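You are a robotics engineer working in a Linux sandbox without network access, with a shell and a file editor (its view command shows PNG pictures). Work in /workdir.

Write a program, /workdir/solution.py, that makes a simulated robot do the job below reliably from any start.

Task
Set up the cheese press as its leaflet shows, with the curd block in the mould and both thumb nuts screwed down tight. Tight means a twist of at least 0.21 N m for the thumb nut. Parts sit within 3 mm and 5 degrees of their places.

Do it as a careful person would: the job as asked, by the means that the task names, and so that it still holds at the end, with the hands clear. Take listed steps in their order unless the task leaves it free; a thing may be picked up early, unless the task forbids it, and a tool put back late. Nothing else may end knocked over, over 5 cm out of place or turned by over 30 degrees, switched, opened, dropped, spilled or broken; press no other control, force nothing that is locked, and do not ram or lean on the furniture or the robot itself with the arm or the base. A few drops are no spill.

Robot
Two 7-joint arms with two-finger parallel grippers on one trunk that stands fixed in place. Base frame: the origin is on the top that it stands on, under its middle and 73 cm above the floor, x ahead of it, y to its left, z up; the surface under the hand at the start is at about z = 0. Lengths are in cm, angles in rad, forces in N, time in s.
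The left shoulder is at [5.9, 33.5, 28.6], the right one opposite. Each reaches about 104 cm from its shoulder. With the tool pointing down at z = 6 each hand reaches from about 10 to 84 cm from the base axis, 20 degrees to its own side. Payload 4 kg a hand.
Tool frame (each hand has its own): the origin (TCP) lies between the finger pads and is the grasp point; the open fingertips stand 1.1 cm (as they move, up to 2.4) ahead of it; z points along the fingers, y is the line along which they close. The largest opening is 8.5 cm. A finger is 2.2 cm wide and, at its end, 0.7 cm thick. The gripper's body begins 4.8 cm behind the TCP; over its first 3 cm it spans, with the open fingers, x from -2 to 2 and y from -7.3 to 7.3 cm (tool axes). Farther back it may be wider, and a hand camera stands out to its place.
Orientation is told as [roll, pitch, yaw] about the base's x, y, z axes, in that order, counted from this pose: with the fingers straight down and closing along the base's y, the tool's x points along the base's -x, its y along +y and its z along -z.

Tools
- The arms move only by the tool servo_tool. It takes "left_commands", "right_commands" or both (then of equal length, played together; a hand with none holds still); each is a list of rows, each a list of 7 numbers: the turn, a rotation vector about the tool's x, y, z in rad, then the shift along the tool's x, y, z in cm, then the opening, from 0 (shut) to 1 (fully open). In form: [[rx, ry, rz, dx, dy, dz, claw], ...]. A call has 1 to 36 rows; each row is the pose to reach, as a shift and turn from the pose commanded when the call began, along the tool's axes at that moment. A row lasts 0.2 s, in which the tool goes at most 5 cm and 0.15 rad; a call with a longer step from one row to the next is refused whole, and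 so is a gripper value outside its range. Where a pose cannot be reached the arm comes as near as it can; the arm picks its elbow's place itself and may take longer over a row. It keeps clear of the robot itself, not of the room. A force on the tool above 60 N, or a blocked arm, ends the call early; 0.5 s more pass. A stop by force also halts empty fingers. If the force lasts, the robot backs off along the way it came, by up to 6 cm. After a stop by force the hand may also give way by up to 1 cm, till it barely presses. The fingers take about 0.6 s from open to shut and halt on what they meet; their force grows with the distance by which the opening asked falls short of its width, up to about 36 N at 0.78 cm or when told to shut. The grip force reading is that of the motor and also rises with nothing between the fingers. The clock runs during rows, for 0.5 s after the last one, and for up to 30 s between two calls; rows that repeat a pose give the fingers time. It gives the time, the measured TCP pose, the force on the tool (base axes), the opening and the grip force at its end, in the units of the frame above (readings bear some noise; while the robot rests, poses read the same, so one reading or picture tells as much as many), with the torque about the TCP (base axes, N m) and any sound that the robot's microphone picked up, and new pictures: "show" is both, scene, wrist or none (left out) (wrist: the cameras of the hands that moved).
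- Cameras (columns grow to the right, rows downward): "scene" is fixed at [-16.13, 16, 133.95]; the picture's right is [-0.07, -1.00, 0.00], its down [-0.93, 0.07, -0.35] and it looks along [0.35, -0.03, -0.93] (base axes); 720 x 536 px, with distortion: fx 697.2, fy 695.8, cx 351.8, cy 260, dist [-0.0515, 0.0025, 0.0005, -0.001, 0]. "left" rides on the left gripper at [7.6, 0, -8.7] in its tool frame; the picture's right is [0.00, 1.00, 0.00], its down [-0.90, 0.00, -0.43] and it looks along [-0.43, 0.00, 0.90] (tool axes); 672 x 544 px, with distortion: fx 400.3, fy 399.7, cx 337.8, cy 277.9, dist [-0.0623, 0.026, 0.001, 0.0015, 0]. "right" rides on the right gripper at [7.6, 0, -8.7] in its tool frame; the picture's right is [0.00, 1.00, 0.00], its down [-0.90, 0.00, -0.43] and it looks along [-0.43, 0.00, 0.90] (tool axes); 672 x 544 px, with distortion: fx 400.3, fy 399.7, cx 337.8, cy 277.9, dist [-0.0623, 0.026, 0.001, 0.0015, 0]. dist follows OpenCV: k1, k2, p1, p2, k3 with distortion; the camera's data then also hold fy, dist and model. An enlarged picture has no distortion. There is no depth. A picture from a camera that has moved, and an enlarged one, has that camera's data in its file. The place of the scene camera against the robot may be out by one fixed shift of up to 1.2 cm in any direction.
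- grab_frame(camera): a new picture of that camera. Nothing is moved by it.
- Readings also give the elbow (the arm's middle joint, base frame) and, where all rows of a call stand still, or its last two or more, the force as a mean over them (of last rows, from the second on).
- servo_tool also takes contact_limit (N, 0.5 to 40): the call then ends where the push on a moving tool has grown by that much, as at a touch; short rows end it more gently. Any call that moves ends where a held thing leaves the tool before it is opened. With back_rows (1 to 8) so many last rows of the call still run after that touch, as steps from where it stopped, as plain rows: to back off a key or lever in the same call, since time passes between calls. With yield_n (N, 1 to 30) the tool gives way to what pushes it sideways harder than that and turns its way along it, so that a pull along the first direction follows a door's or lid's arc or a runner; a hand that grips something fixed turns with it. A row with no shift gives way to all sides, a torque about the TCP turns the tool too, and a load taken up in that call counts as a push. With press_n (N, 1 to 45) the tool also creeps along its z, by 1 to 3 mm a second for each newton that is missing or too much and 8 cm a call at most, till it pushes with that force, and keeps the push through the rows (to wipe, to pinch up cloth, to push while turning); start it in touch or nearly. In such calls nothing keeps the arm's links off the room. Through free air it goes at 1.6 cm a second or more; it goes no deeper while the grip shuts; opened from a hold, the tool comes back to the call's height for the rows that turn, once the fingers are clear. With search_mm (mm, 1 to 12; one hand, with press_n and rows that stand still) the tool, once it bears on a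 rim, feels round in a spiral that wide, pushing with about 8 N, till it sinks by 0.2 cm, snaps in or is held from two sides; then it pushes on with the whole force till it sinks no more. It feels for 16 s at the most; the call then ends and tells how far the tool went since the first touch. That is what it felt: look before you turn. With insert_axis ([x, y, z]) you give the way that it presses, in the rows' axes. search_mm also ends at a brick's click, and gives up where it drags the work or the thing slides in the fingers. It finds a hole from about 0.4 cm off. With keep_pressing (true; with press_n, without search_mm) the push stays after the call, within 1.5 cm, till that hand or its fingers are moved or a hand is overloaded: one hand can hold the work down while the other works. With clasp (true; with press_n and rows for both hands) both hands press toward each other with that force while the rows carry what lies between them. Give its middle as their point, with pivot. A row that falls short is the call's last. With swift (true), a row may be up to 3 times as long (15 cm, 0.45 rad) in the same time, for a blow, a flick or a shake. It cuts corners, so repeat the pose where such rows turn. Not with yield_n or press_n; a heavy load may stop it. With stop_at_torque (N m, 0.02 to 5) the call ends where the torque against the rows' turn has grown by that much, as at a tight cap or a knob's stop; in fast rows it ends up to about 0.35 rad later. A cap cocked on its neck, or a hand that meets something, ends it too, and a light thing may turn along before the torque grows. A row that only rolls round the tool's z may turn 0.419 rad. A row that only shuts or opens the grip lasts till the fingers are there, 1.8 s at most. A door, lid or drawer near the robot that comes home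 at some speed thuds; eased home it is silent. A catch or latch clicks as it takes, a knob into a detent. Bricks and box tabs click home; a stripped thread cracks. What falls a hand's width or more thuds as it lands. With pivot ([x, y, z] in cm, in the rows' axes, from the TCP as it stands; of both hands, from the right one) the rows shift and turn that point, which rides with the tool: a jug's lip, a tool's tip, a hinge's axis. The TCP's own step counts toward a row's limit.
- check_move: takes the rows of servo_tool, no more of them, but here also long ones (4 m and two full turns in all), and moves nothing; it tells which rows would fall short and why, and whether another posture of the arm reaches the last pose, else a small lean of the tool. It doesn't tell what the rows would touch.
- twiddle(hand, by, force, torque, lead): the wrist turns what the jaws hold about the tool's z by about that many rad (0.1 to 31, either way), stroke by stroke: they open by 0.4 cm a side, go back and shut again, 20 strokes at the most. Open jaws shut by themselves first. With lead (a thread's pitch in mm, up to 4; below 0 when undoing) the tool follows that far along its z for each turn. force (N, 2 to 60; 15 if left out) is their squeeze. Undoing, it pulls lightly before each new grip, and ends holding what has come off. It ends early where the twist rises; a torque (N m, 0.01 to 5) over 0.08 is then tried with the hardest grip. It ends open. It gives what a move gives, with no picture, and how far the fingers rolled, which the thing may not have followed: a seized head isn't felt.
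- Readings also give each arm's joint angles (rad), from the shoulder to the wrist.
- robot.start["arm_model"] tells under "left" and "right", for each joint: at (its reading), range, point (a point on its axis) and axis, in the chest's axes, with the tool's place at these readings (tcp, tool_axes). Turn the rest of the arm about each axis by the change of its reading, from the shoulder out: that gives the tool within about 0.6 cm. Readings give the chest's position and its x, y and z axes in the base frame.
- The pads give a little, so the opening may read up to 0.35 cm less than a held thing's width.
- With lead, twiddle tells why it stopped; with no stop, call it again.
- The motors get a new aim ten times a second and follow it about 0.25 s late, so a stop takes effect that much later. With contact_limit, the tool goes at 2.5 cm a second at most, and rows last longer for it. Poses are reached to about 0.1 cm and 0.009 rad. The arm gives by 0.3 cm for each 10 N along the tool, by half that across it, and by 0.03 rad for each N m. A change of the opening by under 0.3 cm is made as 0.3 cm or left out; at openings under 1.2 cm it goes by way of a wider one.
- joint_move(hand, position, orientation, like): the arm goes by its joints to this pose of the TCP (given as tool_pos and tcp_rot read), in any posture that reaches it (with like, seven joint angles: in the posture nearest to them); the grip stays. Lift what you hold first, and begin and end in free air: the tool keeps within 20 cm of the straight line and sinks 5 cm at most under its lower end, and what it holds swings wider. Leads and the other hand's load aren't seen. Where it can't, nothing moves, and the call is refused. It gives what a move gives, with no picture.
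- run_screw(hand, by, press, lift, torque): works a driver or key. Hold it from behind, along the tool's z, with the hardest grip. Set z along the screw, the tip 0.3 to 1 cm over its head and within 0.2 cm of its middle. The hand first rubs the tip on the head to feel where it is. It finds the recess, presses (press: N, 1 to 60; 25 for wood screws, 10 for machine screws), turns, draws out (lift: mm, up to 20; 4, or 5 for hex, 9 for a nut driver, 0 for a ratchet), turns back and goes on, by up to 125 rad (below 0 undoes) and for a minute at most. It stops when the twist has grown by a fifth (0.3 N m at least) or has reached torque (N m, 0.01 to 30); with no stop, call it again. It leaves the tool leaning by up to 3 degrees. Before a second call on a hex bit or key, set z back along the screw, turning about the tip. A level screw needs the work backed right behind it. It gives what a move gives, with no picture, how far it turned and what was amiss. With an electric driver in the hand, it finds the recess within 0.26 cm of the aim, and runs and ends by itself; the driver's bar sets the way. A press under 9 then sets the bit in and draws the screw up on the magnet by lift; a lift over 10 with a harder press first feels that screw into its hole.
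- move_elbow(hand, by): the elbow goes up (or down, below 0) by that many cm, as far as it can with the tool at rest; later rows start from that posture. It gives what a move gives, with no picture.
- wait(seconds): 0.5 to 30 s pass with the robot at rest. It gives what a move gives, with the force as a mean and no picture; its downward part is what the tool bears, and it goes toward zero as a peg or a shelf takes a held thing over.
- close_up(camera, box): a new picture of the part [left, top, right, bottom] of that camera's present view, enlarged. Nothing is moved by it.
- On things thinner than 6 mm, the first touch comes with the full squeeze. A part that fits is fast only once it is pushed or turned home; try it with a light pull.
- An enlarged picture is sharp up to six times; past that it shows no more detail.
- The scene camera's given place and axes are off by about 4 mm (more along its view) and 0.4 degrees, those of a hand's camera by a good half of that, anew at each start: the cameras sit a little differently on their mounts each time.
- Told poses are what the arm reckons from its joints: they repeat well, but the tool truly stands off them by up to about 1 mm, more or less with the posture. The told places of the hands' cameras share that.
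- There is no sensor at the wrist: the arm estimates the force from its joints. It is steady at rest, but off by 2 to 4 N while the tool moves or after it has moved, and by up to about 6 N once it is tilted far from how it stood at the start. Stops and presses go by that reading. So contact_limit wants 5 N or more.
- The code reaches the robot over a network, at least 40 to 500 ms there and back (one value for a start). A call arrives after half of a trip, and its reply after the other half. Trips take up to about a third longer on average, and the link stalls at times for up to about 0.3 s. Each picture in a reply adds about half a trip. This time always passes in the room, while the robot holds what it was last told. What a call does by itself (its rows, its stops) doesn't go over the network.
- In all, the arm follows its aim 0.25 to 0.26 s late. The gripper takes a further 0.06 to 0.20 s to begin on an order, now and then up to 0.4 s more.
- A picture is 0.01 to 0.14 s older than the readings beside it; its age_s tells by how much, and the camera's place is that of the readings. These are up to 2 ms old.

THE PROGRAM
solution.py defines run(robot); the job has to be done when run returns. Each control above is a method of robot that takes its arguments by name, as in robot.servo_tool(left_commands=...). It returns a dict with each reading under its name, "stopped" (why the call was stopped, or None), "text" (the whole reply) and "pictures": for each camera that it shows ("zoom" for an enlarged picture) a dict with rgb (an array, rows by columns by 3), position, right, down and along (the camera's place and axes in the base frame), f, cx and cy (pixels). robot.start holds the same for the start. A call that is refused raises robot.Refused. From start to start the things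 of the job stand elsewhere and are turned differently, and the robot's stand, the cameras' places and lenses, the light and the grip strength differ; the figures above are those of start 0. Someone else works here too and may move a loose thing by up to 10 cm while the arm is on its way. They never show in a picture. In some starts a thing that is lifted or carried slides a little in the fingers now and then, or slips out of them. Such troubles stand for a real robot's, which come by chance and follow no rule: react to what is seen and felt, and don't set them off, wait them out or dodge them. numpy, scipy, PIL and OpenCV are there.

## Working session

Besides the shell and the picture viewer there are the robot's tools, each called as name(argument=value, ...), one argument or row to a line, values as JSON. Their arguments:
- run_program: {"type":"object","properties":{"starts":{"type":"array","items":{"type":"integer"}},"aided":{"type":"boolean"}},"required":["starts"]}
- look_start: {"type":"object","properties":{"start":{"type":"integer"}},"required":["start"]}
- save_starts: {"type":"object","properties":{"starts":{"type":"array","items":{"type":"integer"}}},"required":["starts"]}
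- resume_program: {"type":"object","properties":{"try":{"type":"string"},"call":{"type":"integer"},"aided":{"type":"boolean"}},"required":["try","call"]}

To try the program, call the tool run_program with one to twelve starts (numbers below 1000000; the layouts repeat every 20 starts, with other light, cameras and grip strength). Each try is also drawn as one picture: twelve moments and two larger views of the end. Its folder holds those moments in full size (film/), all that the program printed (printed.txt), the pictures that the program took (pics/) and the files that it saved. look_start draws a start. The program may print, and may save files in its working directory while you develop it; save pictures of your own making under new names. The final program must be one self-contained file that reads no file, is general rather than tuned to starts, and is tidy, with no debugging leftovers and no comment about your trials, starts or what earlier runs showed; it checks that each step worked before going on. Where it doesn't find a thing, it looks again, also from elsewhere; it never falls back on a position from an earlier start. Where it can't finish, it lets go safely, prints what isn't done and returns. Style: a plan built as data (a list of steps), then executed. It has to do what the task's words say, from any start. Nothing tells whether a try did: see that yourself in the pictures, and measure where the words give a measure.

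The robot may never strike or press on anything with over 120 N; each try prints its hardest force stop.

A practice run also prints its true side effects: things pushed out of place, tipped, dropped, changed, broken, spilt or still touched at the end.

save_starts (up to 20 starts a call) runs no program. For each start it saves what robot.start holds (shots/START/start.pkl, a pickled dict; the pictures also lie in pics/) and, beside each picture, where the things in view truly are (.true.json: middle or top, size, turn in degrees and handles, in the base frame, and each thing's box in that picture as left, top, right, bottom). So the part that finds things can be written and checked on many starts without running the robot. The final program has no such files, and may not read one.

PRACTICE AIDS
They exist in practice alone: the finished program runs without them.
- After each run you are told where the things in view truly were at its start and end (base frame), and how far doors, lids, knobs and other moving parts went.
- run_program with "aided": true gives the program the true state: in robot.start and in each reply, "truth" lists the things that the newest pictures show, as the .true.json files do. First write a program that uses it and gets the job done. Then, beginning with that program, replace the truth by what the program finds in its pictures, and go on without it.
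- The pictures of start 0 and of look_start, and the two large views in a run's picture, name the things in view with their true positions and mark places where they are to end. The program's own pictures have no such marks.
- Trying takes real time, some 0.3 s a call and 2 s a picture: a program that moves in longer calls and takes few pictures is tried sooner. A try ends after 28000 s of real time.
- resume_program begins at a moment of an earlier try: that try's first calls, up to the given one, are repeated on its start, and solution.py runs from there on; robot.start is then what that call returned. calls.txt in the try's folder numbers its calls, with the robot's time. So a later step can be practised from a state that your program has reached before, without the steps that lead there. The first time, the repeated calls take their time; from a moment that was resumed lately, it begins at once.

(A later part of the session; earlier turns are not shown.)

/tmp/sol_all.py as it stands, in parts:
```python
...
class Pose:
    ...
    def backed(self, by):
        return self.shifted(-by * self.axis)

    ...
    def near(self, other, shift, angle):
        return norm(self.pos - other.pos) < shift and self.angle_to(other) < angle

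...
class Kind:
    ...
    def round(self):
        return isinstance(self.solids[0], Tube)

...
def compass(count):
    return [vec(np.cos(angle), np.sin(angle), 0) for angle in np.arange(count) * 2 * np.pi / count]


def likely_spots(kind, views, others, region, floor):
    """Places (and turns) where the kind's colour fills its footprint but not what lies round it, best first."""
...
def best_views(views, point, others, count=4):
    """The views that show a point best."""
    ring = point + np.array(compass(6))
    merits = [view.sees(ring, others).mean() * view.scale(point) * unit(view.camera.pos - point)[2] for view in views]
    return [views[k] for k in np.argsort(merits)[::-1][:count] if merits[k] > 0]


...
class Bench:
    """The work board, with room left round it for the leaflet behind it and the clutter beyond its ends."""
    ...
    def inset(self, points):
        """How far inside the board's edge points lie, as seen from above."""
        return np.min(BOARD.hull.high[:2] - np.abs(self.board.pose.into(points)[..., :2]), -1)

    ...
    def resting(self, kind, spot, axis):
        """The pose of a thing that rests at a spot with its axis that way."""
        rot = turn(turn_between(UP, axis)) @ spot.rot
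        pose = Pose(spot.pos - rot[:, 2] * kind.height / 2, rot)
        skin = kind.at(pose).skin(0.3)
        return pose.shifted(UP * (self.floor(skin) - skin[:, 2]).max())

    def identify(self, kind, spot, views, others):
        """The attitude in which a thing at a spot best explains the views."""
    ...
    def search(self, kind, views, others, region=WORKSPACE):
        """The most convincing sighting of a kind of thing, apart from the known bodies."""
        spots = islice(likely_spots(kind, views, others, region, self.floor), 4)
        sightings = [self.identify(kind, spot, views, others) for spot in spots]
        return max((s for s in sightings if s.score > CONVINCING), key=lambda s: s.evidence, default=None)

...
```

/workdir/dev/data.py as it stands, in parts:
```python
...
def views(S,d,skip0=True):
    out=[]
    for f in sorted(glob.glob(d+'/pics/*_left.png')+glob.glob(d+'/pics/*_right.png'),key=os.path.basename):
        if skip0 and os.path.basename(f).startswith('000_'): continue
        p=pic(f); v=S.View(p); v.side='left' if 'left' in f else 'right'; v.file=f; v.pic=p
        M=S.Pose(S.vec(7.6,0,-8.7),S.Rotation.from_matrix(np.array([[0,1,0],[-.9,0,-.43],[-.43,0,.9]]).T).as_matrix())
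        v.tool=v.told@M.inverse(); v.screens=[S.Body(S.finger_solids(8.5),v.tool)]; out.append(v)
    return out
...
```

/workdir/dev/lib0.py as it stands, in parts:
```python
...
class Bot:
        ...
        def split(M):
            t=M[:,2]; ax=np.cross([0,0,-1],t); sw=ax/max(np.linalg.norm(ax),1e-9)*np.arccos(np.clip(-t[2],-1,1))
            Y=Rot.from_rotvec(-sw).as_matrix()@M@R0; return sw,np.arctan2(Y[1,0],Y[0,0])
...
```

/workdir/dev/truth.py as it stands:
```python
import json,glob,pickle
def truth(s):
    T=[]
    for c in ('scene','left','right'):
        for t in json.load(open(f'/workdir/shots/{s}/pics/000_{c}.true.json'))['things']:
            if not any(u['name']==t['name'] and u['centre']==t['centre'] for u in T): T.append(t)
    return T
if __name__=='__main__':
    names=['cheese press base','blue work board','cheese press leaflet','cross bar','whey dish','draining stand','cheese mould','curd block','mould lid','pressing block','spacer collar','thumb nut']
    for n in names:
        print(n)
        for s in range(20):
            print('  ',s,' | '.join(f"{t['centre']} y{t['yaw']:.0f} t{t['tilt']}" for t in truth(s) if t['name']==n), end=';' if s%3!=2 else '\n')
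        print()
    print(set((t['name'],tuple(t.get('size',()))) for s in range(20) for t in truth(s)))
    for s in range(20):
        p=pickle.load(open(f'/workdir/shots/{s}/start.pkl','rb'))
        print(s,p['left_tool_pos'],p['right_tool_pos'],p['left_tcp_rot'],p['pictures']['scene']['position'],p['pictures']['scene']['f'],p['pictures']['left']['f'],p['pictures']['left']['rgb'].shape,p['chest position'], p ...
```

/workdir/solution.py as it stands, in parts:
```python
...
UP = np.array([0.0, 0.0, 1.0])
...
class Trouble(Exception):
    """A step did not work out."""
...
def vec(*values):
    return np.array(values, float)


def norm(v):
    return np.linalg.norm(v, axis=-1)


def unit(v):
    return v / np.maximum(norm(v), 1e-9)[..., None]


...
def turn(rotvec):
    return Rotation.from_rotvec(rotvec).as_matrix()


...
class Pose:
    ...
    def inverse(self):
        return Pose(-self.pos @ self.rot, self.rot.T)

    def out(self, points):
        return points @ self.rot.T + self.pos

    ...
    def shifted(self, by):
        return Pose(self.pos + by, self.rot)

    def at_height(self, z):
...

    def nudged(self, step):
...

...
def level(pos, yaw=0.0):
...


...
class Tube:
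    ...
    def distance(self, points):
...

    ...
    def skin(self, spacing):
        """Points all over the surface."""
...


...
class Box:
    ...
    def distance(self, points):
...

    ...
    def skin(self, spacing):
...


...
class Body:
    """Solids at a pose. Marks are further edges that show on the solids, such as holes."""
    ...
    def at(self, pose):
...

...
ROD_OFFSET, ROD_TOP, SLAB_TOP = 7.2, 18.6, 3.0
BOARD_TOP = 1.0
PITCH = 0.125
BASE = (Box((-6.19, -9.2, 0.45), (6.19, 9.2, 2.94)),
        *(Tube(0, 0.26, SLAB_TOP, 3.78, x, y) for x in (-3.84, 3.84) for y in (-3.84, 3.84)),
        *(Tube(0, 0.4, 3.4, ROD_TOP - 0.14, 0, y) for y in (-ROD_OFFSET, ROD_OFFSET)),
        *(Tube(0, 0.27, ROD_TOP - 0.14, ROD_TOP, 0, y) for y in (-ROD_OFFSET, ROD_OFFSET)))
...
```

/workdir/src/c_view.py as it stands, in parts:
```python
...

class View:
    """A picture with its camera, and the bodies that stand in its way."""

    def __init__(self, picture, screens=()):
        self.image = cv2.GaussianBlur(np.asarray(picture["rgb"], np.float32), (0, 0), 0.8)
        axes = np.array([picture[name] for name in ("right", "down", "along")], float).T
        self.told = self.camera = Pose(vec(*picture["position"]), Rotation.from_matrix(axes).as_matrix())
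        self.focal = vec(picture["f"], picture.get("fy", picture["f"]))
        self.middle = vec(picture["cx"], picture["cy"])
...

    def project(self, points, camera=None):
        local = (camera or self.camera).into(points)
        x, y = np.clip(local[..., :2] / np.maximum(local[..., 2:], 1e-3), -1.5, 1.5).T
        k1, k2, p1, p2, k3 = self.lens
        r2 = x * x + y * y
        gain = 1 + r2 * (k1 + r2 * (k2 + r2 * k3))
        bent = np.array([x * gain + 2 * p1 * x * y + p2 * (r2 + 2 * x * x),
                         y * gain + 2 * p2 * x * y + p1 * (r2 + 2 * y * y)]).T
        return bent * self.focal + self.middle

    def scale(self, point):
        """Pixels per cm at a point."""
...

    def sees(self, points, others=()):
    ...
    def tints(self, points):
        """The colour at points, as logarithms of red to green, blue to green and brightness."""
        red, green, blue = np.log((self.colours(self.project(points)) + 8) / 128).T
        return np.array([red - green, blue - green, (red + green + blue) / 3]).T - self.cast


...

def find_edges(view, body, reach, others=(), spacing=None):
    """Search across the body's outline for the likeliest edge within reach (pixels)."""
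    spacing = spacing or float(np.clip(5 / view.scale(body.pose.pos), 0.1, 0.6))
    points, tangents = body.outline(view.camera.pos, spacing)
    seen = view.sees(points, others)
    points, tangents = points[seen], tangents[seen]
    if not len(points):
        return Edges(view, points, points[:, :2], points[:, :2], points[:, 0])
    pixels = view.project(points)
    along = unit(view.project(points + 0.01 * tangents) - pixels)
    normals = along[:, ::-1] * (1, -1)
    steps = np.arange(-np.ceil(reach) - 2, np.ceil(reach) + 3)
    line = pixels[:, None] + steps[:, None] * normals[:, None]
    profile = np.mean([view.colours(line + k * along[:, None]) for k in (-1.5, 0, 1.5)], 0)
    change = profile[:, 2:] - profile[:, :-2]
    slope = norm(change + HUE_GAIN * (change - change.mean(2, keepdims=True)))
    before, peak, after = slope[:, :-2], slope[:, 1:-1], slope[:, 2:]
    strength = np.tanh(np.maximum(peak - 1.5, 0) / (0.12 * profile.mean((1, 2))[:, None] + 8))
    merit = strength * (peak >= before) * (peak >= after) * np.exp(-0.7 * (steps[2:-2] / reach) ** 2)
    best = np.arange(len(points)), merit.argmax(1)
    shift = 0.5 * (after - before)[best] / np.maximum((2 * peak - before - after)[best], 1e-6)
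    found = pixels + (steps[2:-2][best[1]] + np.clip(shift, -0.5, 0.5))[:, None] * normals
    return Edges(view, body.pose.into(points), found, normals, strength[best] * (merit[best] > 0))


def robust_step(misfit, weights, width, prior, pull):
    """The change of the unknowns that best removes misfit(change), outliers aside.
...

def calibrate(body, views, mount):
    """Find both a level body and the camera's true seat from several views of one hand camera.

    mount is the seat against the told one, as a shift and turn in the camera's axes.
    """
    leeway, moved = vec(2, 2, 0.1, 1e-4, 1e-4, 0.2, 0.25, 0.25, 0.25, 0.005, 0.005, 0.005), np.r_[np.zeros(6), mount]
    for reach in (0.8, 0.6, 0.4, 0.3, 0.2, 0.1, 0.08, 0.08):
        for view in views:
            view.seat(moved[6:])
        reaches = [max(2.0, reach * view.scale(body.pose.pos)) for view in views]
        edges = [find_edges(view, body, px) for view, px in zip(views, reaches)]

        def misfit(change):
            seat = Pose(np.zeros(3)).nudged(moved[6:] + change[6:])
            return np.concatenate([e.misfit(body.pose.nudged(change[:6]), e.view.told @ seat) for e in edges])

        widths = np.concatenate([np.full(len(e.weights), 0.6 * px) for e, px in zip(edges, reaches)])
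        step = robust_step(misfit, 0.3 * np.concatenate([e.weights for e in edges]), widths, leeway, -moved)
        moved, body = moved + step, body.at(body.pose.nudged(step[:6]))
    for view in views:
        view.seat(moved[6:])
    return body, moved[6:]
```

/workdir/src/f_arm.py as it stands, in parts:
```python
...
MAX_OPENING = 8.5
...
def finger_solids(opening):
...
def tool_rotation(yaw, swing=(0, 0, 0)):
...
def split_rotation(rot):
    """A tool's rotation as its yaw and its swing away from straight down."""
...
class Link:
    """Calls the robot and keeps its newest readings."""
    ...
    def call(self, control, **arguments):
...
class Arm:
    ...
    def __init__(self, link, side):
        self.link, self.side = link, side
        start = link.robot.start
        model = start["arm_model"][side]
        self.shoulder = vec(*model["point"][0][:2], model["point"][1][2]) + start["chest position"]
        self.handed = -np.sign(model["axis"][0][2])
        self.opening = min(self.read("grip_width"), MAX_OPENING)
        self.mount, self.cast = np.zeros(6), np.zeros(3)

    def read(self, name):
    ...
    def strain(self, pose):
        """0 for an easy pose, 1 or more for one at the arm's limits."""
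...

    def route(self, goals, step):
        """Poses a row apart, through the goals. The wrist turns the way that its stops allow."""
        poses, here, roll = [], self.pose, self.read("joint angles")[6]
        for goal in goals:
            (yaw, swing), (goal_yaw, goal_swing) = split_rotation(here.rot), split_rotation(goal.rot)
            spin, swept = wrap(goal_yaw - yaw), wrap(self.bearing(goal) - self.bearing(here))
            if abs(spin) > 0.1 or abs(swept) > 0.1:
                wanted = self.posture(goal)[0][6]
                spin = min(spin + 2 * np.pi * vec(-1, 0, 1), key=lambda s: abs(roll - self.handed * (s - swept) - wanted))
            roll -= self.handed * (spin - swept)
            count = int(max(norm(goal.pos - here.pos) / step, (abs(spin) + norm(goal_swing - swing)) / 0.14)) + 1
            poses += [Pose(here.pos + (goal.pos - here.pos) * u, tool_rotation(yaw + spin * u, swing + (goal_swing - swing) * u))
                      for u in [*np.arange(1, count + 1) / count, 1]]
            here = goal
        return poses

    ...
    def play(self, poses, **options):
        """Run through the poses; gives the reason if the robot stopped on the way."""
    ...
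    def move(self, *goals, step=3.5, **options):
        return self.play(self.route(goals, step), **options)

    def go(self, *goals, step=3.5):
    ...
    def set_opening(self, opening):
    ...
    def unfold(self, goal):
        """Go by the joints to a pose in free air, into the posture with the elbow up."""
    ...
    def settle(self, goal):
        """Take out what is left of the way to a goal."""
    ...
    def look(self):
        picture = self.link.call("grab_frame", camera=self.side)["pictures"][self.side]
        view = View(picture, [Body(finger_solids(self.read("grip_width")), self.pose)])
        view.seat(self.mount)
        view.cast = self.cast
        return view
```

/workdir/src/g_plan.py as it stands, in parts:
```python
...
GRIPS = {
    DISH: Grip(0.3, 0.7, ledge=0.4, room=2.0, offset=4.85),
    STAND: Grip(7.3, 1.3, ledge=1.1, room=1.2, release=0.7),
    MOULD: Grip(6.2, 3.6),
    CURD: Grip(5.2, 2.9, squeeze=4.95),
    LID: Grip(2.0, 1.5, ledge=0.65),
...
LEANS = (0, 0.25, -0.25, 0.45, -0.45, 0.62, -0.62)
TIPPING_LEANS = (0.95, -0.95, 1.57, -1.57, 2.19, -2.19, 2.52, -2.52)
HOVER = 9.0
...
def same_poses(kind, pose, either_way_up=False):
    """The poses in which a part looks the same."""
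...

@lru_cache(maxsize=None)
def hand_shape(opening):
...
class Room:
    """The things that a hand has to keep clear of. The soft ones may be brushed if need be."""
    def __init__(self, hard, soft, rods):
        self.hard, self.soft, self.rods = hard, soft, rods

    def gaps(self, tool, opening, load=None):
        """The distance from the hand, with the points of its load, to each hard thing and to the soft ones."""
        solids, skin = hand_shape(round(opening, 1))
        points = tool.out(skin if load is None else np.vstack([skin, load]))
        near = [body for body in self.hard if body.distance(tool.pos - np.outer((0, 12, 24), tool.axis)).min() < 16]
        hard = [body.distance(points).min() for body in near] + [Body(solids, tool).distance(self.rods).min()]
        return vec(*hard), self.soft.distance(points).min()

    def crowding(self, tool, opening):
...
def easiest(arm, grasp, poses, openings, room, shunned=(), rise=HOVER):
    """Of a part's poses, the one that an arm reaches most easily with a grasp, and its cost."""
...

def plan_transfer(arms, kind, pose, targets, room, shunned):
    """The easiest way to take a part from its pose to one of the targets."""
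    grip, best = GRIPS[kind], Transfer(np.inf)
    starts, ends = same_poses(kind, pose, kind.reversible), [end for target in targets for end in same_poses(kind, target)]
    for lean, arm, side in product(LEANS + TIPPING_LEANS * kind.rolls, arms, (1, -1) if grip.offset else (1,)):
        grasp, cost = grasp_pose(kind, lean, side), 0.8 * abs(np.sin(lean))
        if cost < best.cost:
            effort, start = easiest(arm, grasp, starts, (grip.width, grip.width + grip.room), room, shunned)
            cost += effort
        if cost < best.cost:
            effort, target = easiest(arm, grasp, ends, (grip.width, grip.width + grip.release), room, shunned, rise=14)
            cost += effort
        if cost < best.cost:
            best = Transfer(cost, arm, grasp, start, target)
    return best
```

```bash
cd /workdir && python - <<'E'
p='src/c_view.py'; s=open(p).read()
a=s.index('class View:'); b=s.index('    def project(')
s=s[:a]+'''@dataclass(eq=False)
class Eye:
    """What has been learnt about a camera: its true seat against the told one, and its colour cast."""
    seat: Pose = level((0, 0, 0))
    cast: tuple = (0, 0, 0)


class View:
    """A picture with its camera, and the bodies that stand in its way."""

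    def __init__(self, picture, eye, screens):
        self.image = cv2.GaussianBlur(np.asarray(picture["rgb"], np.float32), (0, 0), 0.8)
        axes = np.array([picture[name] for name in ("right", "down", "along")], float).T
        self.told = Pose(vec(*picture["position"]), Rotation.from_matrix(axes).as_matrix())
        self.focal = vec(picture["f"], picture.get("fy", picture["f"]))
        self.middle = vec(picture["cx"], picture["cy"])
        self.lens = vec(*picture.get("dist", (0, 0, 0, 0, 0)))
        self.eye, self.screens = eye, screens

    @property
    def camera(self):
        return self.told @ self.eye.seat

'''+s[b:]
s=s.replace(".T - self.cast",".T - self.eye.cast")
a=s.index('def calibrate')
s=s[:a]+'''def calibrate(body, views, eye):
    """Find both a level body and the true seat of a camera, from several of its views. Gives the body."""
    leeway, moved = vec(2, 2, 0.1, 1e-4, 1e-4, 0.2, 0.25, 0.25, 0.25, 0.005, 0.005, 0.005), np.zeros(12)
    for reach in (0.8, 0.6, 0.4, 0.3, 0.2, 0.1, 0.08, 0.08):
        reaches = [max(2.0, reach * view.scale(body.pose.pos)) for view in views]
        edges = [find_edges(view, body, px) for view, px in zip(views, reaches)]

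        def misfit(change):
            return np.concatenate([e.misfit(body.pose.nudged(change[:6]), e.view.told @ eye.seat.nudged(change[6:]))
                                   for e in edges])

        widths = np.concatenate([np.full(len(e.weights), 0.6 * px) for e, px in zip(edges, reaches)])
        step = robust_step(misfit, 0.3 * np.concatenate([e.weights for e in edges]), widths, leeway, -moved)
        moved, body, eye.seat = moved + step, body.at(body.pose.nudged(step[:6])), eye.seat.nudged(step[6:])
    return body
'''
s=s.replace('''def find_edges(view, body, reach, others=(), spacing=None):''','def find_edges(view, body, reach, others=()):').replace("spacing = spacing or float(","spacing = float(")
open(p,'w').write(s)

p='src/f_arm.py'; s=open(p).read()
s=s.replace("self.mount, self.cast = np.zeros(6), np.zeros(3)","self.eye = Eye()")
a=s.index('        view = View(picture')
s=s[:a]+'''        return View(picture, self.eye, [Body(finger_solids(self.read("grip_width")), self.pose)])
'''
s=s.replace('''    def route(self, goals, step):
        """Poses a row apart, through the goals. The wrist turns the way that its stops allow."""
        poses, here, roll = [], self.pose, self.read("joint angles")[6]''','''    def route(self, here, goals, step):
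        """Poses a row apart, through the goals. The wrist turns the way that its stops allow."""
        poses, roll = [], self.read("joint angles")[6]''')
s=s.replace("self.play(self.route(goals, step), **options)","self.play(self.route(self.pose, goals, step), **options)")
open(p,'w').write(s)

p='src/g_plan.py'; s=open(p).read()
s=s.replace("self.hard, self.soft, self.rods = hard, soft, rods","self.hard, self.soft, self.rods, self.rod_skin = hard, soft, rods, rods.skin(0.7)")
s=s.replace('''        hard = [body.distance(points).min() for body in near] + [Body(solids, tool).distance(self.rods).min()]
        return vec(*hard), self.soft.distance(points).min()''','''        to_rods = min(self.rods.distance(points).min(), Body(solids, tool).distance(self.rod_skin).min())
        return vec(to_rods, *(body.distance(points).min() for body in near)), self.soft.distance(points).min()''')
s=s.replace('''@lru_cache''','''def same_pose_near(kind, pose, like):
    return min(same_poses(kind, pose, kind.reversible), key=like.angle_to)


@lru_cache''')
s=s.replace("def plan_transfer(arms, kind, pose, targets, room, shunned):","def plan_transfer(arms, kind, pose, targets, room, shunned, leans=None):")
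s=s.replace("product(LEANS + TIPPING_LEANS * kind.rolls,","product(leans or LEANS + TIPPING_LEANS * kind.rolls,")
open(p,'w').write(s)

p='dev/data.py'; s=open(p).read()
s=s.replace("    out=[]\n","    out=[]; E=dict(left=S.Eye(),right=S.Eye())\n").replace("v=S.View(p); v.side='left' if 'left' in f else 'right';","side='left' if 'left' in f else 'right'; v=S.View(p,E[side],[]); v.side=side;")
open(p,'w').write(s)
E
cat > src/h_scene.py <<'E'


# ---------------------------------------------------------------------------- keeping track of things

SURE = 0.7
SETTLED = (0.3, 0.3, 0.01, 1e-3, 1e-3, 0.03)


@dataclass(frozen=True)
class Seat:
    """Where a part belongs, from the base's origin.

    Its underside ends at height, first meets the guide at mouth, and is let go drop above its end.
    """
    height: float
    mouth: float
    guide: Kind = BASE
    y: float = 0.0
    drop: float = 0.05


@dataclass(eq=False)
class Part:
    """One thing, the views that show it where it lies now, and its seat once it is there."""
    kind: Kind
    pose: Pose
    views: list = field(default_factory=list)
    seat: Seat = None

    @property
    def body(self):
        return self.kind.at(self.pose)

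    @property
    def middle(self):
        return self.kind.middle(self.pose)


def around(point, reach):
    return point[:2] - reach, point[:2] + reach


def find_bench(views):
    """The bench and the pose of the base on it; also takes each camera's colour cast from the board."""
    for spot in islice(likely_spots(BOARD, views, [], WORKSPACE, lambda points: 0), 1):
        bench = Bench(sight(BOARD, spot, views, [], reach=2).body)
        top = bench.board.skin(2)
        top = top[top[:, 2] > 0.7 * BOARD_TOP]
        for eye in {view.eye for view in views}:
            tints = np.vstack([view.tints(top[view.sees(top)]) for view in views if view.eye is eye]) + eye.cast
            blue = tints[tints[:, 1] > tints[:, 0] + 0.3]
            if len(blue) > 10:
                eye.cast = (np.median(blue, 0) - BOARD.tint) * (1, 1, 0)
        base = bench.search(BASE, views, bench.screens)
        if base:
            return bench, base.body.pose
    return None


class Scene:
    """The bench, the base and the other parts, as last seen."""

    def __init__(self, bench, base_pose):
        self.bench, self.base = bench, Part(BASE, base_pose)
        self.parts, self.rests = [self.base], []

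    def add(self, part):
        self.parts.append(part)
        if part.kind is BAR and part.pose.pos[2] > BOARD_TOP + REST_HEIGHT / 2:
            self.rests.append(Body(BAR_RESTS, part.pose))

    def loose(self, kind):
        return next(part for part in self.parts if part.kind is kind and not part.seat)

    def seated(self, seat):
        return next(part for part in self.parts if part.seat is seat)

    def guide(self, seat):
        return next(part for part in self.parts if part.kind is seat.guide)

    def bodies(self, but=None):
        return [*self.bench.screens, *(part.body for part in self.parts if part is not but)]

    def room(self, but=None):
        slab, rods = (Body(solids, self.base.pose) for solids in (BASE.solids[:5], BASE.solids[5:]))
        parts = [part.body for part in self.parts if part not in (but, self.base)]
        return Room([TABLE, self.bench.board, *self.bench.screens, *self.rests, slab, *parts], self.bench.clutter, rods)

    def home(self, seat):
        """The pose of a part in its seat, centred on what guides it."""
        pose = self.base.pose @ level((0, seat.y, seat.height))
        return pose if seat.guide is BASE else level((*self.guide(seat).pose.pos[:2], pose.pos[2]), pose.yaw)

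    def free_spots(self, part, count):
        """Places on the board with much room round them, near the part."""
        board = self.bench.board
        spots = board.pose.out(np.array([(x, y, BOARD_TOP) for x in np.arange(-10, 9, 2) for y in np.arange(-28, 29, 2)]))
        gaps = np.min([body.distance(spots + UP) for body in self.bodies(but=part) + self.rests], 0) - part.kind.radius
        merits = np.minimum(gaps, 11) - 0.05 * norm(spots - part.middle)
        merits[(gaps < 1.5) | (self.bench.inset(spots) < part.kind.radius + 1.5)] = -np.inf
        while count and np.isfinite(merits.max()):
            best, count = spots[merits.argmax()], count - 1
            merits[norm(spots - best) < 10] = -np.inf
            yield level(best)

    def move_base(self, pose):
        change = pose @ self.base.pose.inverse()
        for part in self.parts:
            if part.seat or part is self.base:
                part.pose = change @ part.pose

    def follow_base(self, view):
        seen = sight(BASE, self.base.pose, [view], self.bodies(but=self.base), SETTLED, 0.5)
        if seen.score < CONVINCING:
            raise Trouble("the base is not where it was")
        self.move_base(seen.body.pose)

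    def follow_seated(self, part, view):
        """Measure a part in the press again; tells whether the view bears it out."""
        seen = sight(part.kind, part.pose, [view], self.bodies(but=part), SETTLED, 0.3)
        if seen.score > CONVINCING:
            part.pose = seen.body.pose
        return seen.score > CONVINCING

    def follow(self, part, views, reach=14):
        """Find a loose part in new views, where it was or near by; tells whether it was found."""
        kind, others = part.kind, self.bodies(but=part)
        seen = sight(kind, part.pose, views, others)
        if seen.score < SURE:
            moved = self.bench.search(kind, views, others, around(part.middle, reach))
            seen = moved if moved and moved.evidence > seen.evidence else seen
        if seen.score < CONVINCING:
            return False
        middle = kind.middle(seen.body.pose)
        part.views = part.views * bool(norm(middle - part.middle) < 0.7) + views
        kept = sight(kind, seen.body.pose, best_views(part.views, middle, others) or views, others)
        anew = self.bench.identify(kind, level(middle, seen.body.pose.yaw), part.views, others)
        part.pose = (kept if kept.evidence > anew.evidence + 0.07 * kept.extent else anew).body.pose
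        return True

    def refresh(self, view, but):
        """Follow the loose parts that the view should show in full but does not."""
        for part in self.parts:
            if not part.seat and part not in (but, self.base):
                others = self.bodies(but=part)
                if view.sees(part.body.skin(1.0), others).all() and sight(part.kind, part.pose, [view], others).score < CONVINCING:
                    self.follow(part, [view])
E
cat > src/i_job.py <<'E'


# -------------------------------------------------------------------------------------- the job

HIGH = 36.0
TRIES = 8
TOUCH = 6.0
TORQUE = 0.32
SNUG = (0.3, 0.2, 0.03, 1e-3, 1e-3, 0.005)
SLID = (1.5, 0.2, 1.0, 0.03, 0.3, 0.02)
FEELERS = [np.zeros(3)] * 2 + [0.17 * way for way in compass(4)] + [0.32 * way for way in compass(6)]


def high_pose(x, y, degrees):
    return Pose(vec(x, y, HIGH), tool_rotation(np.radians(degrees)))


PARKED = {"left": high_pose(30, 58, -90), "right": high_pose(30, -38, 90)}
LOOKOUTS = (
    {"left": (high_pose(33, 54, -90), high_pose(33, 34, -90)), "right": (high_pose(33, -28, 90), high_pose(33, -8, 90))},
    {"left": (high_pose(48, 40, 180), high_pose(45, 20, 90)), "right": (high_pose(48, -15, 180), high_pose(45, -5, -90))},
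)


def poses_over(arm, point):
    """Poses from which a hand's camera sees a point from three sides."""
    away = unit((point - arm.shoulder) * (1, 1, 0))
    for yaw in np.radians((-90, 170, 70)) * arm.handed:
        rot = tool_rotation(yaw)
        upright = Pose(vec(*point[:2], 27) + 2 * rot[:, 0], rot)
        yield upright if arm.strain(upright) < 1 else Pose(upright.pos - 9 * away, turn(0.3 * np.cross(away, UP)) @ rot)


class Job:
    """The actions that the steps of the plan name. One arm works while the other stands aside."""

    def __init__(self, robot):
        self.link = Link(robot)
        self.arms = [Arm(self.link, side) for side in PARKED]
        self.arm, self.scene, self.shunned = self.arms[0], None, []
        self.load, self.in_hand = None, None

    # -- moving and looking

    def travel(self, goal):
        """Take the working hand to a pose, crossing as low as the things on the way allow."""
        arm = self.arm
        here, room = arm.pose, self.scene.room(but=self.load)
        load = self.load.kind.at(self.in_hand).skin(0.8) if self.load else None

        def corners(height):
            return [end.at_height(max(end.pos[2], height)) for end in (here, goal)]

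        def cost(height):
            first, last = corners(height)
            way = [first, *arm.route(first, [last], 2.0)]
            gaps = [room.gaps(pose, arm.opening, load) for pose in way]
            gap = min(min(hard.min(), soft + 1.5) for hard, soft in gaps)
            return 0.02 * height + 2 * max(0, 2.3 - gap) + 2 * max(0, max(map(arm.strain, way)) - 0.9)

        if here.near(goal, 1.0, 0.1):
            arm.go(goal)
        else:
            arm.go(*corners(min(np.arange(min(here.pos[2], goal.pos[2]), HIGH + 2.5, 2.5), key=cost)), goal)
        arm.settle(goal)

    def park(self):
        arm, goal = self.arm, PARKED[self.arm.side]
        if not arm.pose.near(goal, 2, 0.2):
            if self.scene:
                self.travel(goal)
            else:
                arm.go(arm.pose.at_height(HIGH), goal)
        if abs(arm.read("joint angles")[2]) > 0.6:
            arm.unfold(goal)

    def work_with(self, arm):
        """Move the other arm out of the way; also straighten an elbow that has wandered."""
        if arm is not self.arm or abs(arm.read("joint angles")[2]) > 0.9:
            self.park()
        self.arm = arm

    def look_from(self, lookouts):
        views = []
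        for arm in self.arms:
            for pose in lookouts[arm.side]:
                self.work_with(arm)
                arm.go(arm.pose.at_height(HIGH), pose)
                views.append(arm.look())
        return views

    def look_over(self, arm, point):
        self.work_with(arm)
        room, views = self.scene.room(), []
        for pose in poses_over(arm, point):
            if arm.strain(pose) < 1.2 and room.gaps(pose, arm.opening)[0].min() > 2:
                self.travel(pose)
                views.append(arm.look())
        return views

    def find(self, kind, views, but=None):
        """The pose of a part in the views; while they do not show it, more are taken and added to them."""
        lookouts = list(LOOKOUTS)
        while True:
            found = self.scene.bench.search(kind, views, self.scene.bodies(but))
            if found:
                return found.body.pose
            if not lookouts:
                raise Trouble(f"the {kind.name} was not found")
            views += self.look_from(lookouts.pop(0))

    def find_again(self, part):
        """Look for a part round its last place, then everywhere."""
        arm = min(self.arms, key=lambda arm: abs(norm(part.middle - arm.shoulder) - 48) - 8 * (arm is self.arm))
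        views = self.look_over(arm, part.middle)
        if not (views and self.scene.follow(part, views, reach=22)):
            views += self.look_from(LOOKOUTS[0])
            part.pose, part.views = self.find(part.kind, views, but=part), views

    # -- handling one part

    def choose(self, part, seat):
        """A transfer into the seat, or else one to a free spot from where that is easier; and which it is."""
        kind, room = part.kind, self.scene.room(but=part)
        home = self.scene.home(seat).shifted(UP * seat.drop)

        def plan(pose, target):
            return plan_transfer(self.arms, kind, pose, [target], room, self.shunned)

        direct = plan(part.pose, home)
        if direct.arm:
            return direct, True
        spots = list(self.scene.free_spots(part, 2))
        relays = [(spot, home) for spot in spots]
        tipped = [(self.scene.bench.resting(kind, spot, axis), spot) for spot in spots for axis in compass(8) * kind.rolls]
        for options in (relays, tipped):
            pairs = [(plan(part.pose, stage), stage, goal) for stage, goal in options]
            costs = [first.cost + plan(stage, goal).cost if first.arm else np.inf for first, stage, goal in pairs]
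            if min(costs, default=np.inf) < np.inf:
                return pairs[np.argmin(costs)][0], False
        raise Trouble(f"no hand can take the {kind.name} where it lies")

    def holds(self):
        width = GRIPS[self.load.kind].width
        return max(0.5 * width, width - 0.45) < self.arm.read("grip_width") < width + 0.3

    def take(self, part, transfer):
        """Grip a part and lift it. Gives False if it no longer lies as the transfer was planned."""
        arm, kind, grip = transfer.arm, part.kind, GRIPS[part.kind]
        self.work_with(arm)
        arm.opening = min(grip.width + grip.room, MAX_OPENING)
        self.travel((transfer.start @ transfer.grasp).backed(HOVER))
        view = arm.look()
        if not self.scene.follow(part, [view]):
            raise Trouble(f"the {kind.name} is not where it was")
        self.scene.refresh(view, but=part)
        start = same_pose_near(kind, part.pose, transfer.start)
        tool = start @ transfer.grasp
        if not start.near(transfer.start, 1.0, 0.2) or np.isinf(self.scene.room(but=part).crowding(tool, arm.opening)):
            return False
        self.shunned.append((arm.side, tool))
        arm.go(tool.backed(kind.height + 1))
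        arm.move(tool, step=0.25, contact_limit=TOUCH + 2)
        if not arm.pose.near(tool, 0.3, 0.05):
            raise Trouble(f"the fingers met something on their way to the {kind.name}")
        arm.settle(tool)
        seen = sight(kind, part.pose, [arm.look()], self.scene.bodies(but=part))
        if seen.score < CONVINCING or norm(kind.middle(seen.body.pose) - part.middle) > 0.5:
            raise Trouble(f"the {kind.name} is not between the fingers")
        arm.set_opening(grip.squeeze)
        self.load, self.in_hand, part.views = part, transfer.grasp.inverse(), []
        if not self.holds():
            raise Trouble(f"the {kind.name} was not gripped well")
        arm.go(tool.shifted(UP * 3), step=1.0)
        self.shunned.pop()
        return True

    def watch_load(self):
        """Take a picture and measure in it how the load sits in the hand."""
        part, view, tool = self.load, self.arm.look(), self.arm.pose
        snug, slid = (sight(part.kind, tool @ self.in_hand, [view], [], leeway, reach, tool.rot)
                      for leeway, reach in ((SNUG, 0.4), (SLID, 1.0)))
        seen = slid if slid.evidence > snug.evidence + 0.07 * snug.extent else snug
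        if not self.holds() or seen.score < CONVINCING:
            raise Trouble(f"the {part.kind.name} has slipped")
        part.pose, self.in_hand = seen.body.pose, tool.inverse() @ seen.body.pose
        return view

    def tool_for(self, target):
        return target @ self.in_hand.inverse()

    def lower(self, target, entry):
        """Lower the load gently from a height over its target; gives how far it stayed above it."""
        tool = self.tool_for(target)
        if self.arm.strain(tool) > 1.2 or self.scene.room(but=self.load).gaps(tool, self.arm.opening)[0].min() < -0.15:
            raise Trouble(f"the {self.load.kind.name} sits badly in the hand")
        self.arm.go(tool.shifted(UP * entry), step=1.0)
        self.arm.settle(tool.shifted(UP * entry))
        self.arm.move(tool, step=0.1, contact_limit=TOUCH)
        return self.arm.pose.pos[2] - tool.pos[2]

    def let_go(self):
        arm, part = self.arm, self.load
        part.pose, self.load = arm.pose @ self.in_hand, None
        arm.set_opening(GRIPS[part.kind].width + GRIPS[part.kind].release)
        arm.go(arm.pose.backed(HOVER), step=1.5)

    def put_down(self, target):
        self.travel(self.tool_for(target).shifted(UP * 3))
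        self.watch_load()
        self.lower(target.shifted(UP * 0.03), 1.0)
        self.let_go()

    def insert(self, seat, like):
        """Line the load up with its guide by sight and lower it; where it catches, feel round."""
        scene, part, entry = self.scene, self.load, seat.mouth - seat.height - seat.drop

        def target():
            return same_pose_near(part.kind, scene.home(seat), like).shifted(UP * seat.drop)

        for offset in FEELERS:
            self.travel(self.tool_for(target()).shifted(UP * (entry + 4)))
            view = self.watch_load()
            scene.follow_base(view)
            if seat.guide is not BASE:
                scene.follow_seated(scene.guide(seat), view)
            if self.lower(target().shifted(offset), entry + 0.6) < 0.3:
                self.watch_load()
                if part.pose.near(target(), 0.5, 0.12):
                    return self.let_go()
            self.arm.go(self.tool_for(target()).shifted(offset + UP * (entry + 4)), step=0.5)
        raise Trouble(f"the {part.kind.name} does not go in")

    def confirm(self, part, seat):
        """Check by sight that a part sits in its seat."""
        scene, view = self.scene, self.arm.look()
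        part.pose = home = scene.home(seat)
        scene.follow_base(view)
        part.pose = home = scene.home(seat)
        if not scene.follow_seated(part, view) or not part.pose.near(home, 0.35, 0.1):
            raise Trouble(f"the {part.kind.name} is not in its place")
        part.seat = seat

    def free_hand(self):
        """Set down whatever is held, and back away."""
        arm, part = self.arm, self.load
        if part and self.holds():
            room = self.scene.room(but=part)
            grasp = self.in_hand.inverse()
            options = [easiest(arm, grasp, same_poses(part.kind, spot), [arm.opening + GRIPS[part.kind].release], room)
                       for spot in self.scene.free_spots(part, 3)]
            target = min(options, key=lambda option: option[0])[1]
            self.put_down(target)
        elif part:
            part.pose, self.load = self.scene.bench.resting(part.kind, level((arm.pose @ self.in_hand).pos), UP), None
            arm.set_opening(arm.read("grip_width") + 1.5)
        arm.move(arm.pose.backed(5), step=1.0)

    # -- the nuts

    def reach_nut(self, nut):
        """Bring open jaws round a nut on its rod, in line with the rod."""
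        scene, grip = self.scene, GRIPS[NUT]
        transfer = plan_transfer(self.arms, NUT, nut.pose, [nut.pose], scene.room(but=nut), [], leans=[0])
        if not transfer.arm:
            raise Trouble("no hand can turn the thumb nut")
        self.work_with(transfer.arm)
        self.arm.opening = grip.width + grip.room
        self.travel((transfer.start @ transfer.grasp).backed(5))
        view = self.arm.look()
        scene.follow_base(view)
        guess = scene.home(nut.seat).at_height(nut.pose.pos[2])
        seen = sight(NUT, guess, [view], scene.bodies(but=nut), (0.02, 0.02, 0.5, 1e-3, 1e-3, 1e-3))
        if seen.score < CONVINCING:
            raise Trouble("the thumb nut is not on its rod")
        nut.pose = guess if seen.body.pose.near(guess, 0.2, 1) else guess.at_height(seen.body.pose.pos[2])
        tool = Pose(nut.pose.pos, transfer.start.rot) @ transfer.grasp
        self.arm.go(tool.backed(2))
        self.arm.move(tool, step=0.2, contact_limit=TOUCH + 2)
        self.arm.settle(tool)

    def twist(self, nut, angle):
        """Screw a nut down by an angle or until it is tight; gives the angle turned, and whether it is tight."""
        arm = self.arm
        reply = self.link.call("twiddle", hand=arm.side, by=float(angle), force=15, torque=TORQUE, lead=10 * PITCH)
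        arm.opening, rolled = arm.read("grip_width"), abs(reply["fingers rolled"])
        nut.pose = nut.pose.shifted(-UP * PITCH * rolled / (2 * np.pi))
        arm.go(arm.pose.backed(5), step=1.0)
        return rolled, "torque" in (reply["stopped"] or "")

    # -- the steps

    def survey(self, kinds):
        for arm in self.arms:
            arm.go(arm.pose.at_height(HIGH))
            arm.unfold(PARKED[arm.side])
        views = []
        for lookouts in LOOKOUTS:
            views += self.look_from(lookouts)
            found = find_bench(views)
            if found:
                break
        else:
            raise Trouble("the base of the press was not found")
        self.scene = scene = Scene(*found)
        for arm in self.arms[::-1]:
            views += self.look_over(arm, scene.base.pose.pos)
            scene.move_base(calibrate(scene.base.body, [view for view in views if view.eye is arm.eye], arm.eye).pose)
        for kind in kinds:
            scene.add(Part(kind, self.find(kind, views), list(views)))

    def stack(self, kind, seat):
        part = self.scene.loose(kind)
        for _ in range(TRIES):
            try:
                transfer, direct = self.choose(part, seat)
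                if not self.take(part, transfer):
                    continue
                if direct:
                    self.insert(seat, transfer.target)
                    return self.confirm(part, seat)
                self.put_down(transfer.target)
            except Trouble as trouble:
                print(f"Trying again, as {trouble}.")
                self.free_hand()
                self.find_again(part)
        raise Trouble(f"the {kind.name} could not be put in its place")

    def run_down(self, seat, height):
        """Screw a nut down until it is just short of its final height, so that the bar stays level."""
        nut = self.scene.seated(seat)
        for _ in range(TRIES):
            self.reach_nut(nut)
            angle = (nut.pose.pos[2] - self.scene.base.pose.pos[2] - height) / PITCH * 2 * np.pi
            if angle < 1 or self.twist(nut, min(angle, 13))[1]:
                return self.arm.go(self.arm.pose.at_height(nut.pose.pos[2] + 8), step=1.0)
        raise Trouble("the thumb nut does not run down its rod")

    def tighten(self, seats):
        """Tighten the nuts in turn until neither gives any more."""
        firm = 0
        for seat in seats * TRIES:
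            nut = self.scene.seated(seat)
            self.reach_nut(nut)
            rolled, tight = self.twist(nut, 2 * np.pi)
            firm = firm + 1 if tight and rolled < 0.5 else int(tight)
            if firm == len(seats):
                return
        raise Trouble("the thumb nuts do not come tight")

    def stand_clear(self):
        self.park()
E
cat > src/j_run.py <<'E'


# ------------------------------------------------------------------------------------- the plan

@dataclass(frozen=True)
class Step:
    name: str
    action: object
    arguments: tuple = ()


NUT_SEATS = [Seat(17.05, ROD_TOP, y=y) for y in RODS]
NUT_NEARLY_DOWN = 16.36

PLAN = [
    Step("find the parts", Job.survey, ((BAR, DISH, STAND, MOULD, LID, NUT, NUT, CURD, BLOCK, COLLAR, COLLAR),)),
    Step("whey dish between the pins of the base", Job.stack, (DISH, Seat(SLAB_TOP, 3.8))),
    Step("draining stand into the dish", Job.stack, (STAND, Seat(3.4, 4.8, DISH))),
    Step("mould into the stand", Job.stack, (MOULD, Seat(3.9, 5.8, STAND))),
    Step("curd block into the mould", Job.stack, (CURD, Seat(3.9, 9.5, MOULD, drop=3.0))),
    Step("lid onto the curd", Job.stack, (LID, Seat(7.9, 9.5, MOULD))),
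    Step("pressing block over the lid's knob", Job.stack, (BLOCK, Seat(9.5, 10.7, LID))),
    Step("cross bar over the rods", Job.stack, (BAR, Seat(13.5, ROD_TOP))),
    *(Step("collar onto a rod", Job.stack, (COLLAR, Seat(15.1, ROD_TOP, y=y, drop=0.2))) for y in RODS),
    *(Step("thumb nut onto a rod", Job.stack, (NUT, seat)) for seat in NUT_SEATS),
    *(Step("run a thumb nut down", Job.run_down, (seat, NUT_NEARLY_DOWN)) for seat in NUT_SEATS),
    Step("tighten both thumb nuts", Job.tighten, (NUT_SEATS[::-1],)),
    Step("take the hands clear", Job.stand_clear),
]


def run(robot):
    job = Job(robot)
    for number, step in enumerate(PLAN):
        try:
            step.action(job, *step.arguments)
        except Trouble as trouble:
            print(f"Stopped, as {trouble}. Not done: {'; '.join(left.name for left in PLAN[number:])}.")
            return
    print("The cheese press is set up and both thumb nuts are tight.")
E
cat > dev/probe.py <<'E'


# ---- development probe
import time as _time
_N={'whey dish':'whey dish','draining stand':'draining stand','mould':'cheese mould','curd block':'curd block','lid':'mould lid','pressing block':'pressing block','cross bar':'cross bar','collar':'spacer collar','thumb nut':'thumb nut','base':'cheese press base'}
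_S=dict(truth=[],n=0,job=None,sights=[],seen={})
_log=open('log.txt','w')
def _p(*a):
    j=_S['job']; print(f"[{_S['n']} t{j.link.readings['time']:.0f}]",*a,file=_log,flush=True)
_r=lambda v,n=2:np.round(v,n).tolist()
_call=Link.call
def _c(self,control,**kw):
    r=_call(self,control,**kw); _S['n']+=1
    if control=='grab_frame':
        _S['truth']=r.get('truth',[]); _S['pic']=_S['n']
    if r.get('stopped'): _p('  STOP',control,r['stopped'][:90],'F',r.get(_S['job'].arm.side+'_force'))
    if r.get('sound') or 'sound' in r.get('text',''): _p('  SOUND',[l for l in r['text'].split('\n') if 'sound' in l])
    return r
Link.call=_c
def _err(part):
    T=[t for t in _S['truth'] if t['name']==_N[part.kind.name] and 'tilt' in t]
    s=f"{part.kind.name} at {_r(part.middle,1)} tilt {np.degrees(part.pose.tilt):.0f}"
    if T:
        t=min(T,key=lambda t:norm(part.middle-t['centre'])); s+=f" err {_r(part.middle-t['centre'])} ttilt {t['tilt']}"
        if not part.kind.round: s+=f" dyaw {(np.degrees(part.pose.yaw)-t['yaw']-90+90)%180-90:.1f}"
    return s
_sight=sight
def sight(kind,pose,views,*a,**k):
    s=_sight(kind,pose,views,*a,**k); _S['sights'].append((kind,pose,s)); return s
def _sc(n=4): return ' '.join(f"{s.score:.2f}/{s.extent}/{norm(s.body.pose.pos-p.pos):.2f}" for k,p,s in _S['sights'][:n])+(f' +{len(_S["sights"])-n}' if len(_S['sights'])>n else '')
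def _wrap(cls,name,after):
    f=getattr(cls,name)
    def g(self,*a,**k):
        keep=_S['sights']; _S['sights']=[]
        try: r=f(self,*a,**k)
        except Trouble as e:
            if not getattr(e,'told',0): _p('TROUBLE in',name,e,_sc()); e.told=1
            raise
        after(self,r,*a); _S['sights']=keep; return r
    setattr(cls,name,g)
_init=Job.__init__
def _i(self,robot): _S['job']=self; _init(self,robot)
Job.__init__=_i
_D=lambda x:int(round(np.degrees(x)))
def _tr(T):
    a,b=T.start@T.grasp,T.target@T.grasp
    return f"{T.arm.side} cost {T.cost:.1f} yaw {_D(split_rotation(a.rot)[0])}>{_D(split_rotation(b.rot)[0])} lean {180-_D(a.tilt)}>{180-_D(b.tilt)} to {_r(T.target.pos,1)}"
_wrap(Job,'survey',lambda s,r,*a:_p('survey',[(_r(x.eye.seat.pos),_r(x.eye.cast)) for x in s.arms],'; '.join(f"{p.kind.name} {_r(p.middle,1)} t{_D(p.pose.tilt)}" for p in s.scene.parts)))
_wrap(Job,'choose',lambda s,r,part,seat:_p('CHOOSE',part.kind.name,_tr(r[0]),'direct' if r[1] else 'RELAY'))
_wrap(Job,'take',lambda s,r,part,T:_p(' take',r,'w',s.arm.read('grip_width'),s.arm.read('grasp_force'),_sc(1),'j3',s.arm.read('joint angles')[2]))
_wrap(Job,'watch_load',lambda s,r:_p('  load',_err(s.load),_sc()))
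_wrap(Job,'lower',lambda s,r,*a:_p(f'  lower left {r:.2f} F',s.arm.read('force')))
_wrap(Job,'confirm',lambda s,r,part,seat:_p(' confirm',_err(part),'off',_r(part.pose.pos-s.scene.home(seat).pos)))
_wrap(Job,'reach_nut',lambda s,r,nut:_p(' reach',s.arm.side,_err(nut),_sc()))
_wrap(Job,'twist',lambda s,r,nut,ang:_p(f' twist {ang:.1f}',r))
_wrap(Job,'find_again',lambda s,r,part:_p(' found again',_err(part)))
_wrap(Job,'free_hand',lambda s,r:_p(' hand freed'))
_wrap(Scene,'follow',lambda s,r,part,*a:_p('  follow',r,_err(part),_sc(2)))
_wrap(Scene,'follow_base',lambda s,r,v:_p('  base',_err(s.base)[5:],_sc()))
_wrap(Scene,'follow_seated',lambda s,r,part,v:_p('  seated',r,_err(part),_sc()))
E
cat > build.sh <<'E'
#!/bin/sh
cd /workdir
if [ "$1" = final ]; then cat src/*.py > solution.py; else cat src/*.py dev/probe.py $2 > solution.py; fi
python -m py_compile solution.py && wc -l solution.py
E
chmod +x build.sh; ./build.sh
```

```text
1470 solution.py
```

run_program(
  starts=[19],
  aided=true,
)

```text
start 19: the program ran to its end; ended at 393 s after 137 calls; force stops 0; side effects: none; picture: runs/015_start19/film.png
truly, at the start (base frame, cm): whey dish middle [43.5, 21.7, 1.9], turned -57.0 degrees; draining stand middle [22.4, 22.9, 2.2], turned 149.0 degrees; cheese mould middle [48.6, -11.3, 3.8], turned -96.0 degrees; curd block middle [47.6, -22.6, 3.0], turned -74.0 degrees; mould lid middle [36.5, -11.5, 2.4], turned -90.0 degrees; pressing block middle [39.0, -22.4, 3.0], turned -36.0 degrees; cross bar middle [25.5, 4.0, 3.0], turned -90.0 degrees; spacer collar middle [21.3, -9.5, 1.6], turned -14.0 degrees; spacer collar middle [31.6, -17.8, 1.6], turned 168.0 degrees; thumb nut middle [15.5, -17.2, 0.8], turned 98.0 degrees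; thumb nut middle [15.9, -27.2, 0.8], turned -149.0 degrees; cheese press base middle [40.5, 4.0, 10.3], turned -90.0 degrees; cheese press leaflet middle [64.5, 4.0, 13.3], turned -90.0 degrees; blue work board middle [37.0, 4.0, 1.1], turned -90.0 degrees; lid middle [66.5, -38.0, 16.7], turned -90.0 degrees; teal t-shirt middle [38.8, -41.0, 3.2], its own corners (two of the hem, then the upper outer ends) [[30.9, -41.5, 0.1], [38.1, -40.7, 0.1], [43.7, -50.9, 0.1], [33.3, -33.4, 0.1]], the middle of its top edge [47.2, -43.3, 0.5], 20% lying open
truly, at the end (base frame, cm): whey dish middle [43.5, 21.7, 1.9], turned -57.0 degrees; draining stand middle [22.4, 22.9, 2.2], turned 149.0 degrees; cheese mould middle [48.6, -11.3, 3.8], turned -96.0 degrees; curd block middle [47.6, -22.6, 3.0], turned -74.0 degrees; mould lid middle [36.5, -11.5, 2.4], turned -90.0 degrees; pressing block middle [39.0, -22.4, 3.0], turned -36.0 degrees; cross bar middle [25.5, 4.0, 3.0], turned -90.0 degrees; spacer collar middle [21.3, -9.5, 1.6], turned -14.0 degrees; spacer collar middle [31.6, -17.8, 1.6], turned 168.0 degrees; thumb nut middle [15.5, -17.2, 0.8], turned 98.0 degrees; thumb nut middle [15.9, -27.2, 0.8], turned -149.0 degrees; cheese press base middle [40.5, 4.0, 10.3], turned -90.0 degrees; blue work board middle [37.0, 4.0, 1.1], turned -90.0 degrees; cheese press leaflet middle [64.5, 4.0, 13.3], turned -90.0 degrees; teal t-shirt middle [38.8, -41.0, 3.2], its own corners (two of the hem, then the upper outer ends) [[30.9, -41.5, 0.1], [38.1, -40.7, 0.1], [43.7, -50.9, 0.1], [33.3, -33.4, 0.1]], the middle of its top edge [47.2, -43.3, 0.5], 20% lying open; lid middle [66.5, 46.0, 16.7], turned -90.0 degrees
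Trying again, as no hand can take the whey dish where it lies.
Trying again, as no hand can take the whey dish where it lies.
Trying again, as no hand can take the whey dish where it lies.
Trying again, as no hand can take the whey dish where it lies.
Trying again, as no hand can take the whey dish where it lies.
Trying again, as no hand can take the whey dish where it lies.
Trying again, as no hand can take the whey dish where it lies.
Trying again, as no hand can take the whey dish where it lies.
Stopped, as the whey dish could not be put in its place. Not done: whey dish between the pins of the base; draining stand into the dish; mould into the stand; curd block into the mould; lid onto the curd; pressing block over the lid's knob; cross bar over the rods; collar onto a rod; collar onto a rod; thumb nut onto a rod; thumb nut onto a rod; run a thumb nut down; run a thumb nut down; tighten both thumb nuts; take the hands clear.
```

```bash
cd /workdir && head -5 runs/015_start19/log.txt
```

```text
[34 t82] TROUBLE in choose no hand can take the whey dish where it lies 
[35 t114]  hand freed
[46 t141]   follow True whey dish at [43.5, 21.7, 1.9] tilt 0 err [0.01, -0.01, 0.0] ttilt 0 0.66/780/0.05 0.65/780/0.13 +10
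[46 t141]  found again whey dish at [43.5, 21.7, 1.9] tilt 0 err [0.01, -0.01, 0.0] ttilt 0
[46 t141] TROUBLE in choose no hand can take the whey dish where it lies 
```

```bash
cd /workdir && sed -i 's/sight(BOARD, spot, views, \[\], reach=2)/sight(BOARD, spot.at_height(0), views, [], reach=2)/' src/h_scene.py && cat >> dev/probe.py <<'E'
PLAN=[replace(step,action=getattr(Job,step.action.__name__)) for step in PLAN]
E
./build.sh
```

```text
1471 solution.py
```

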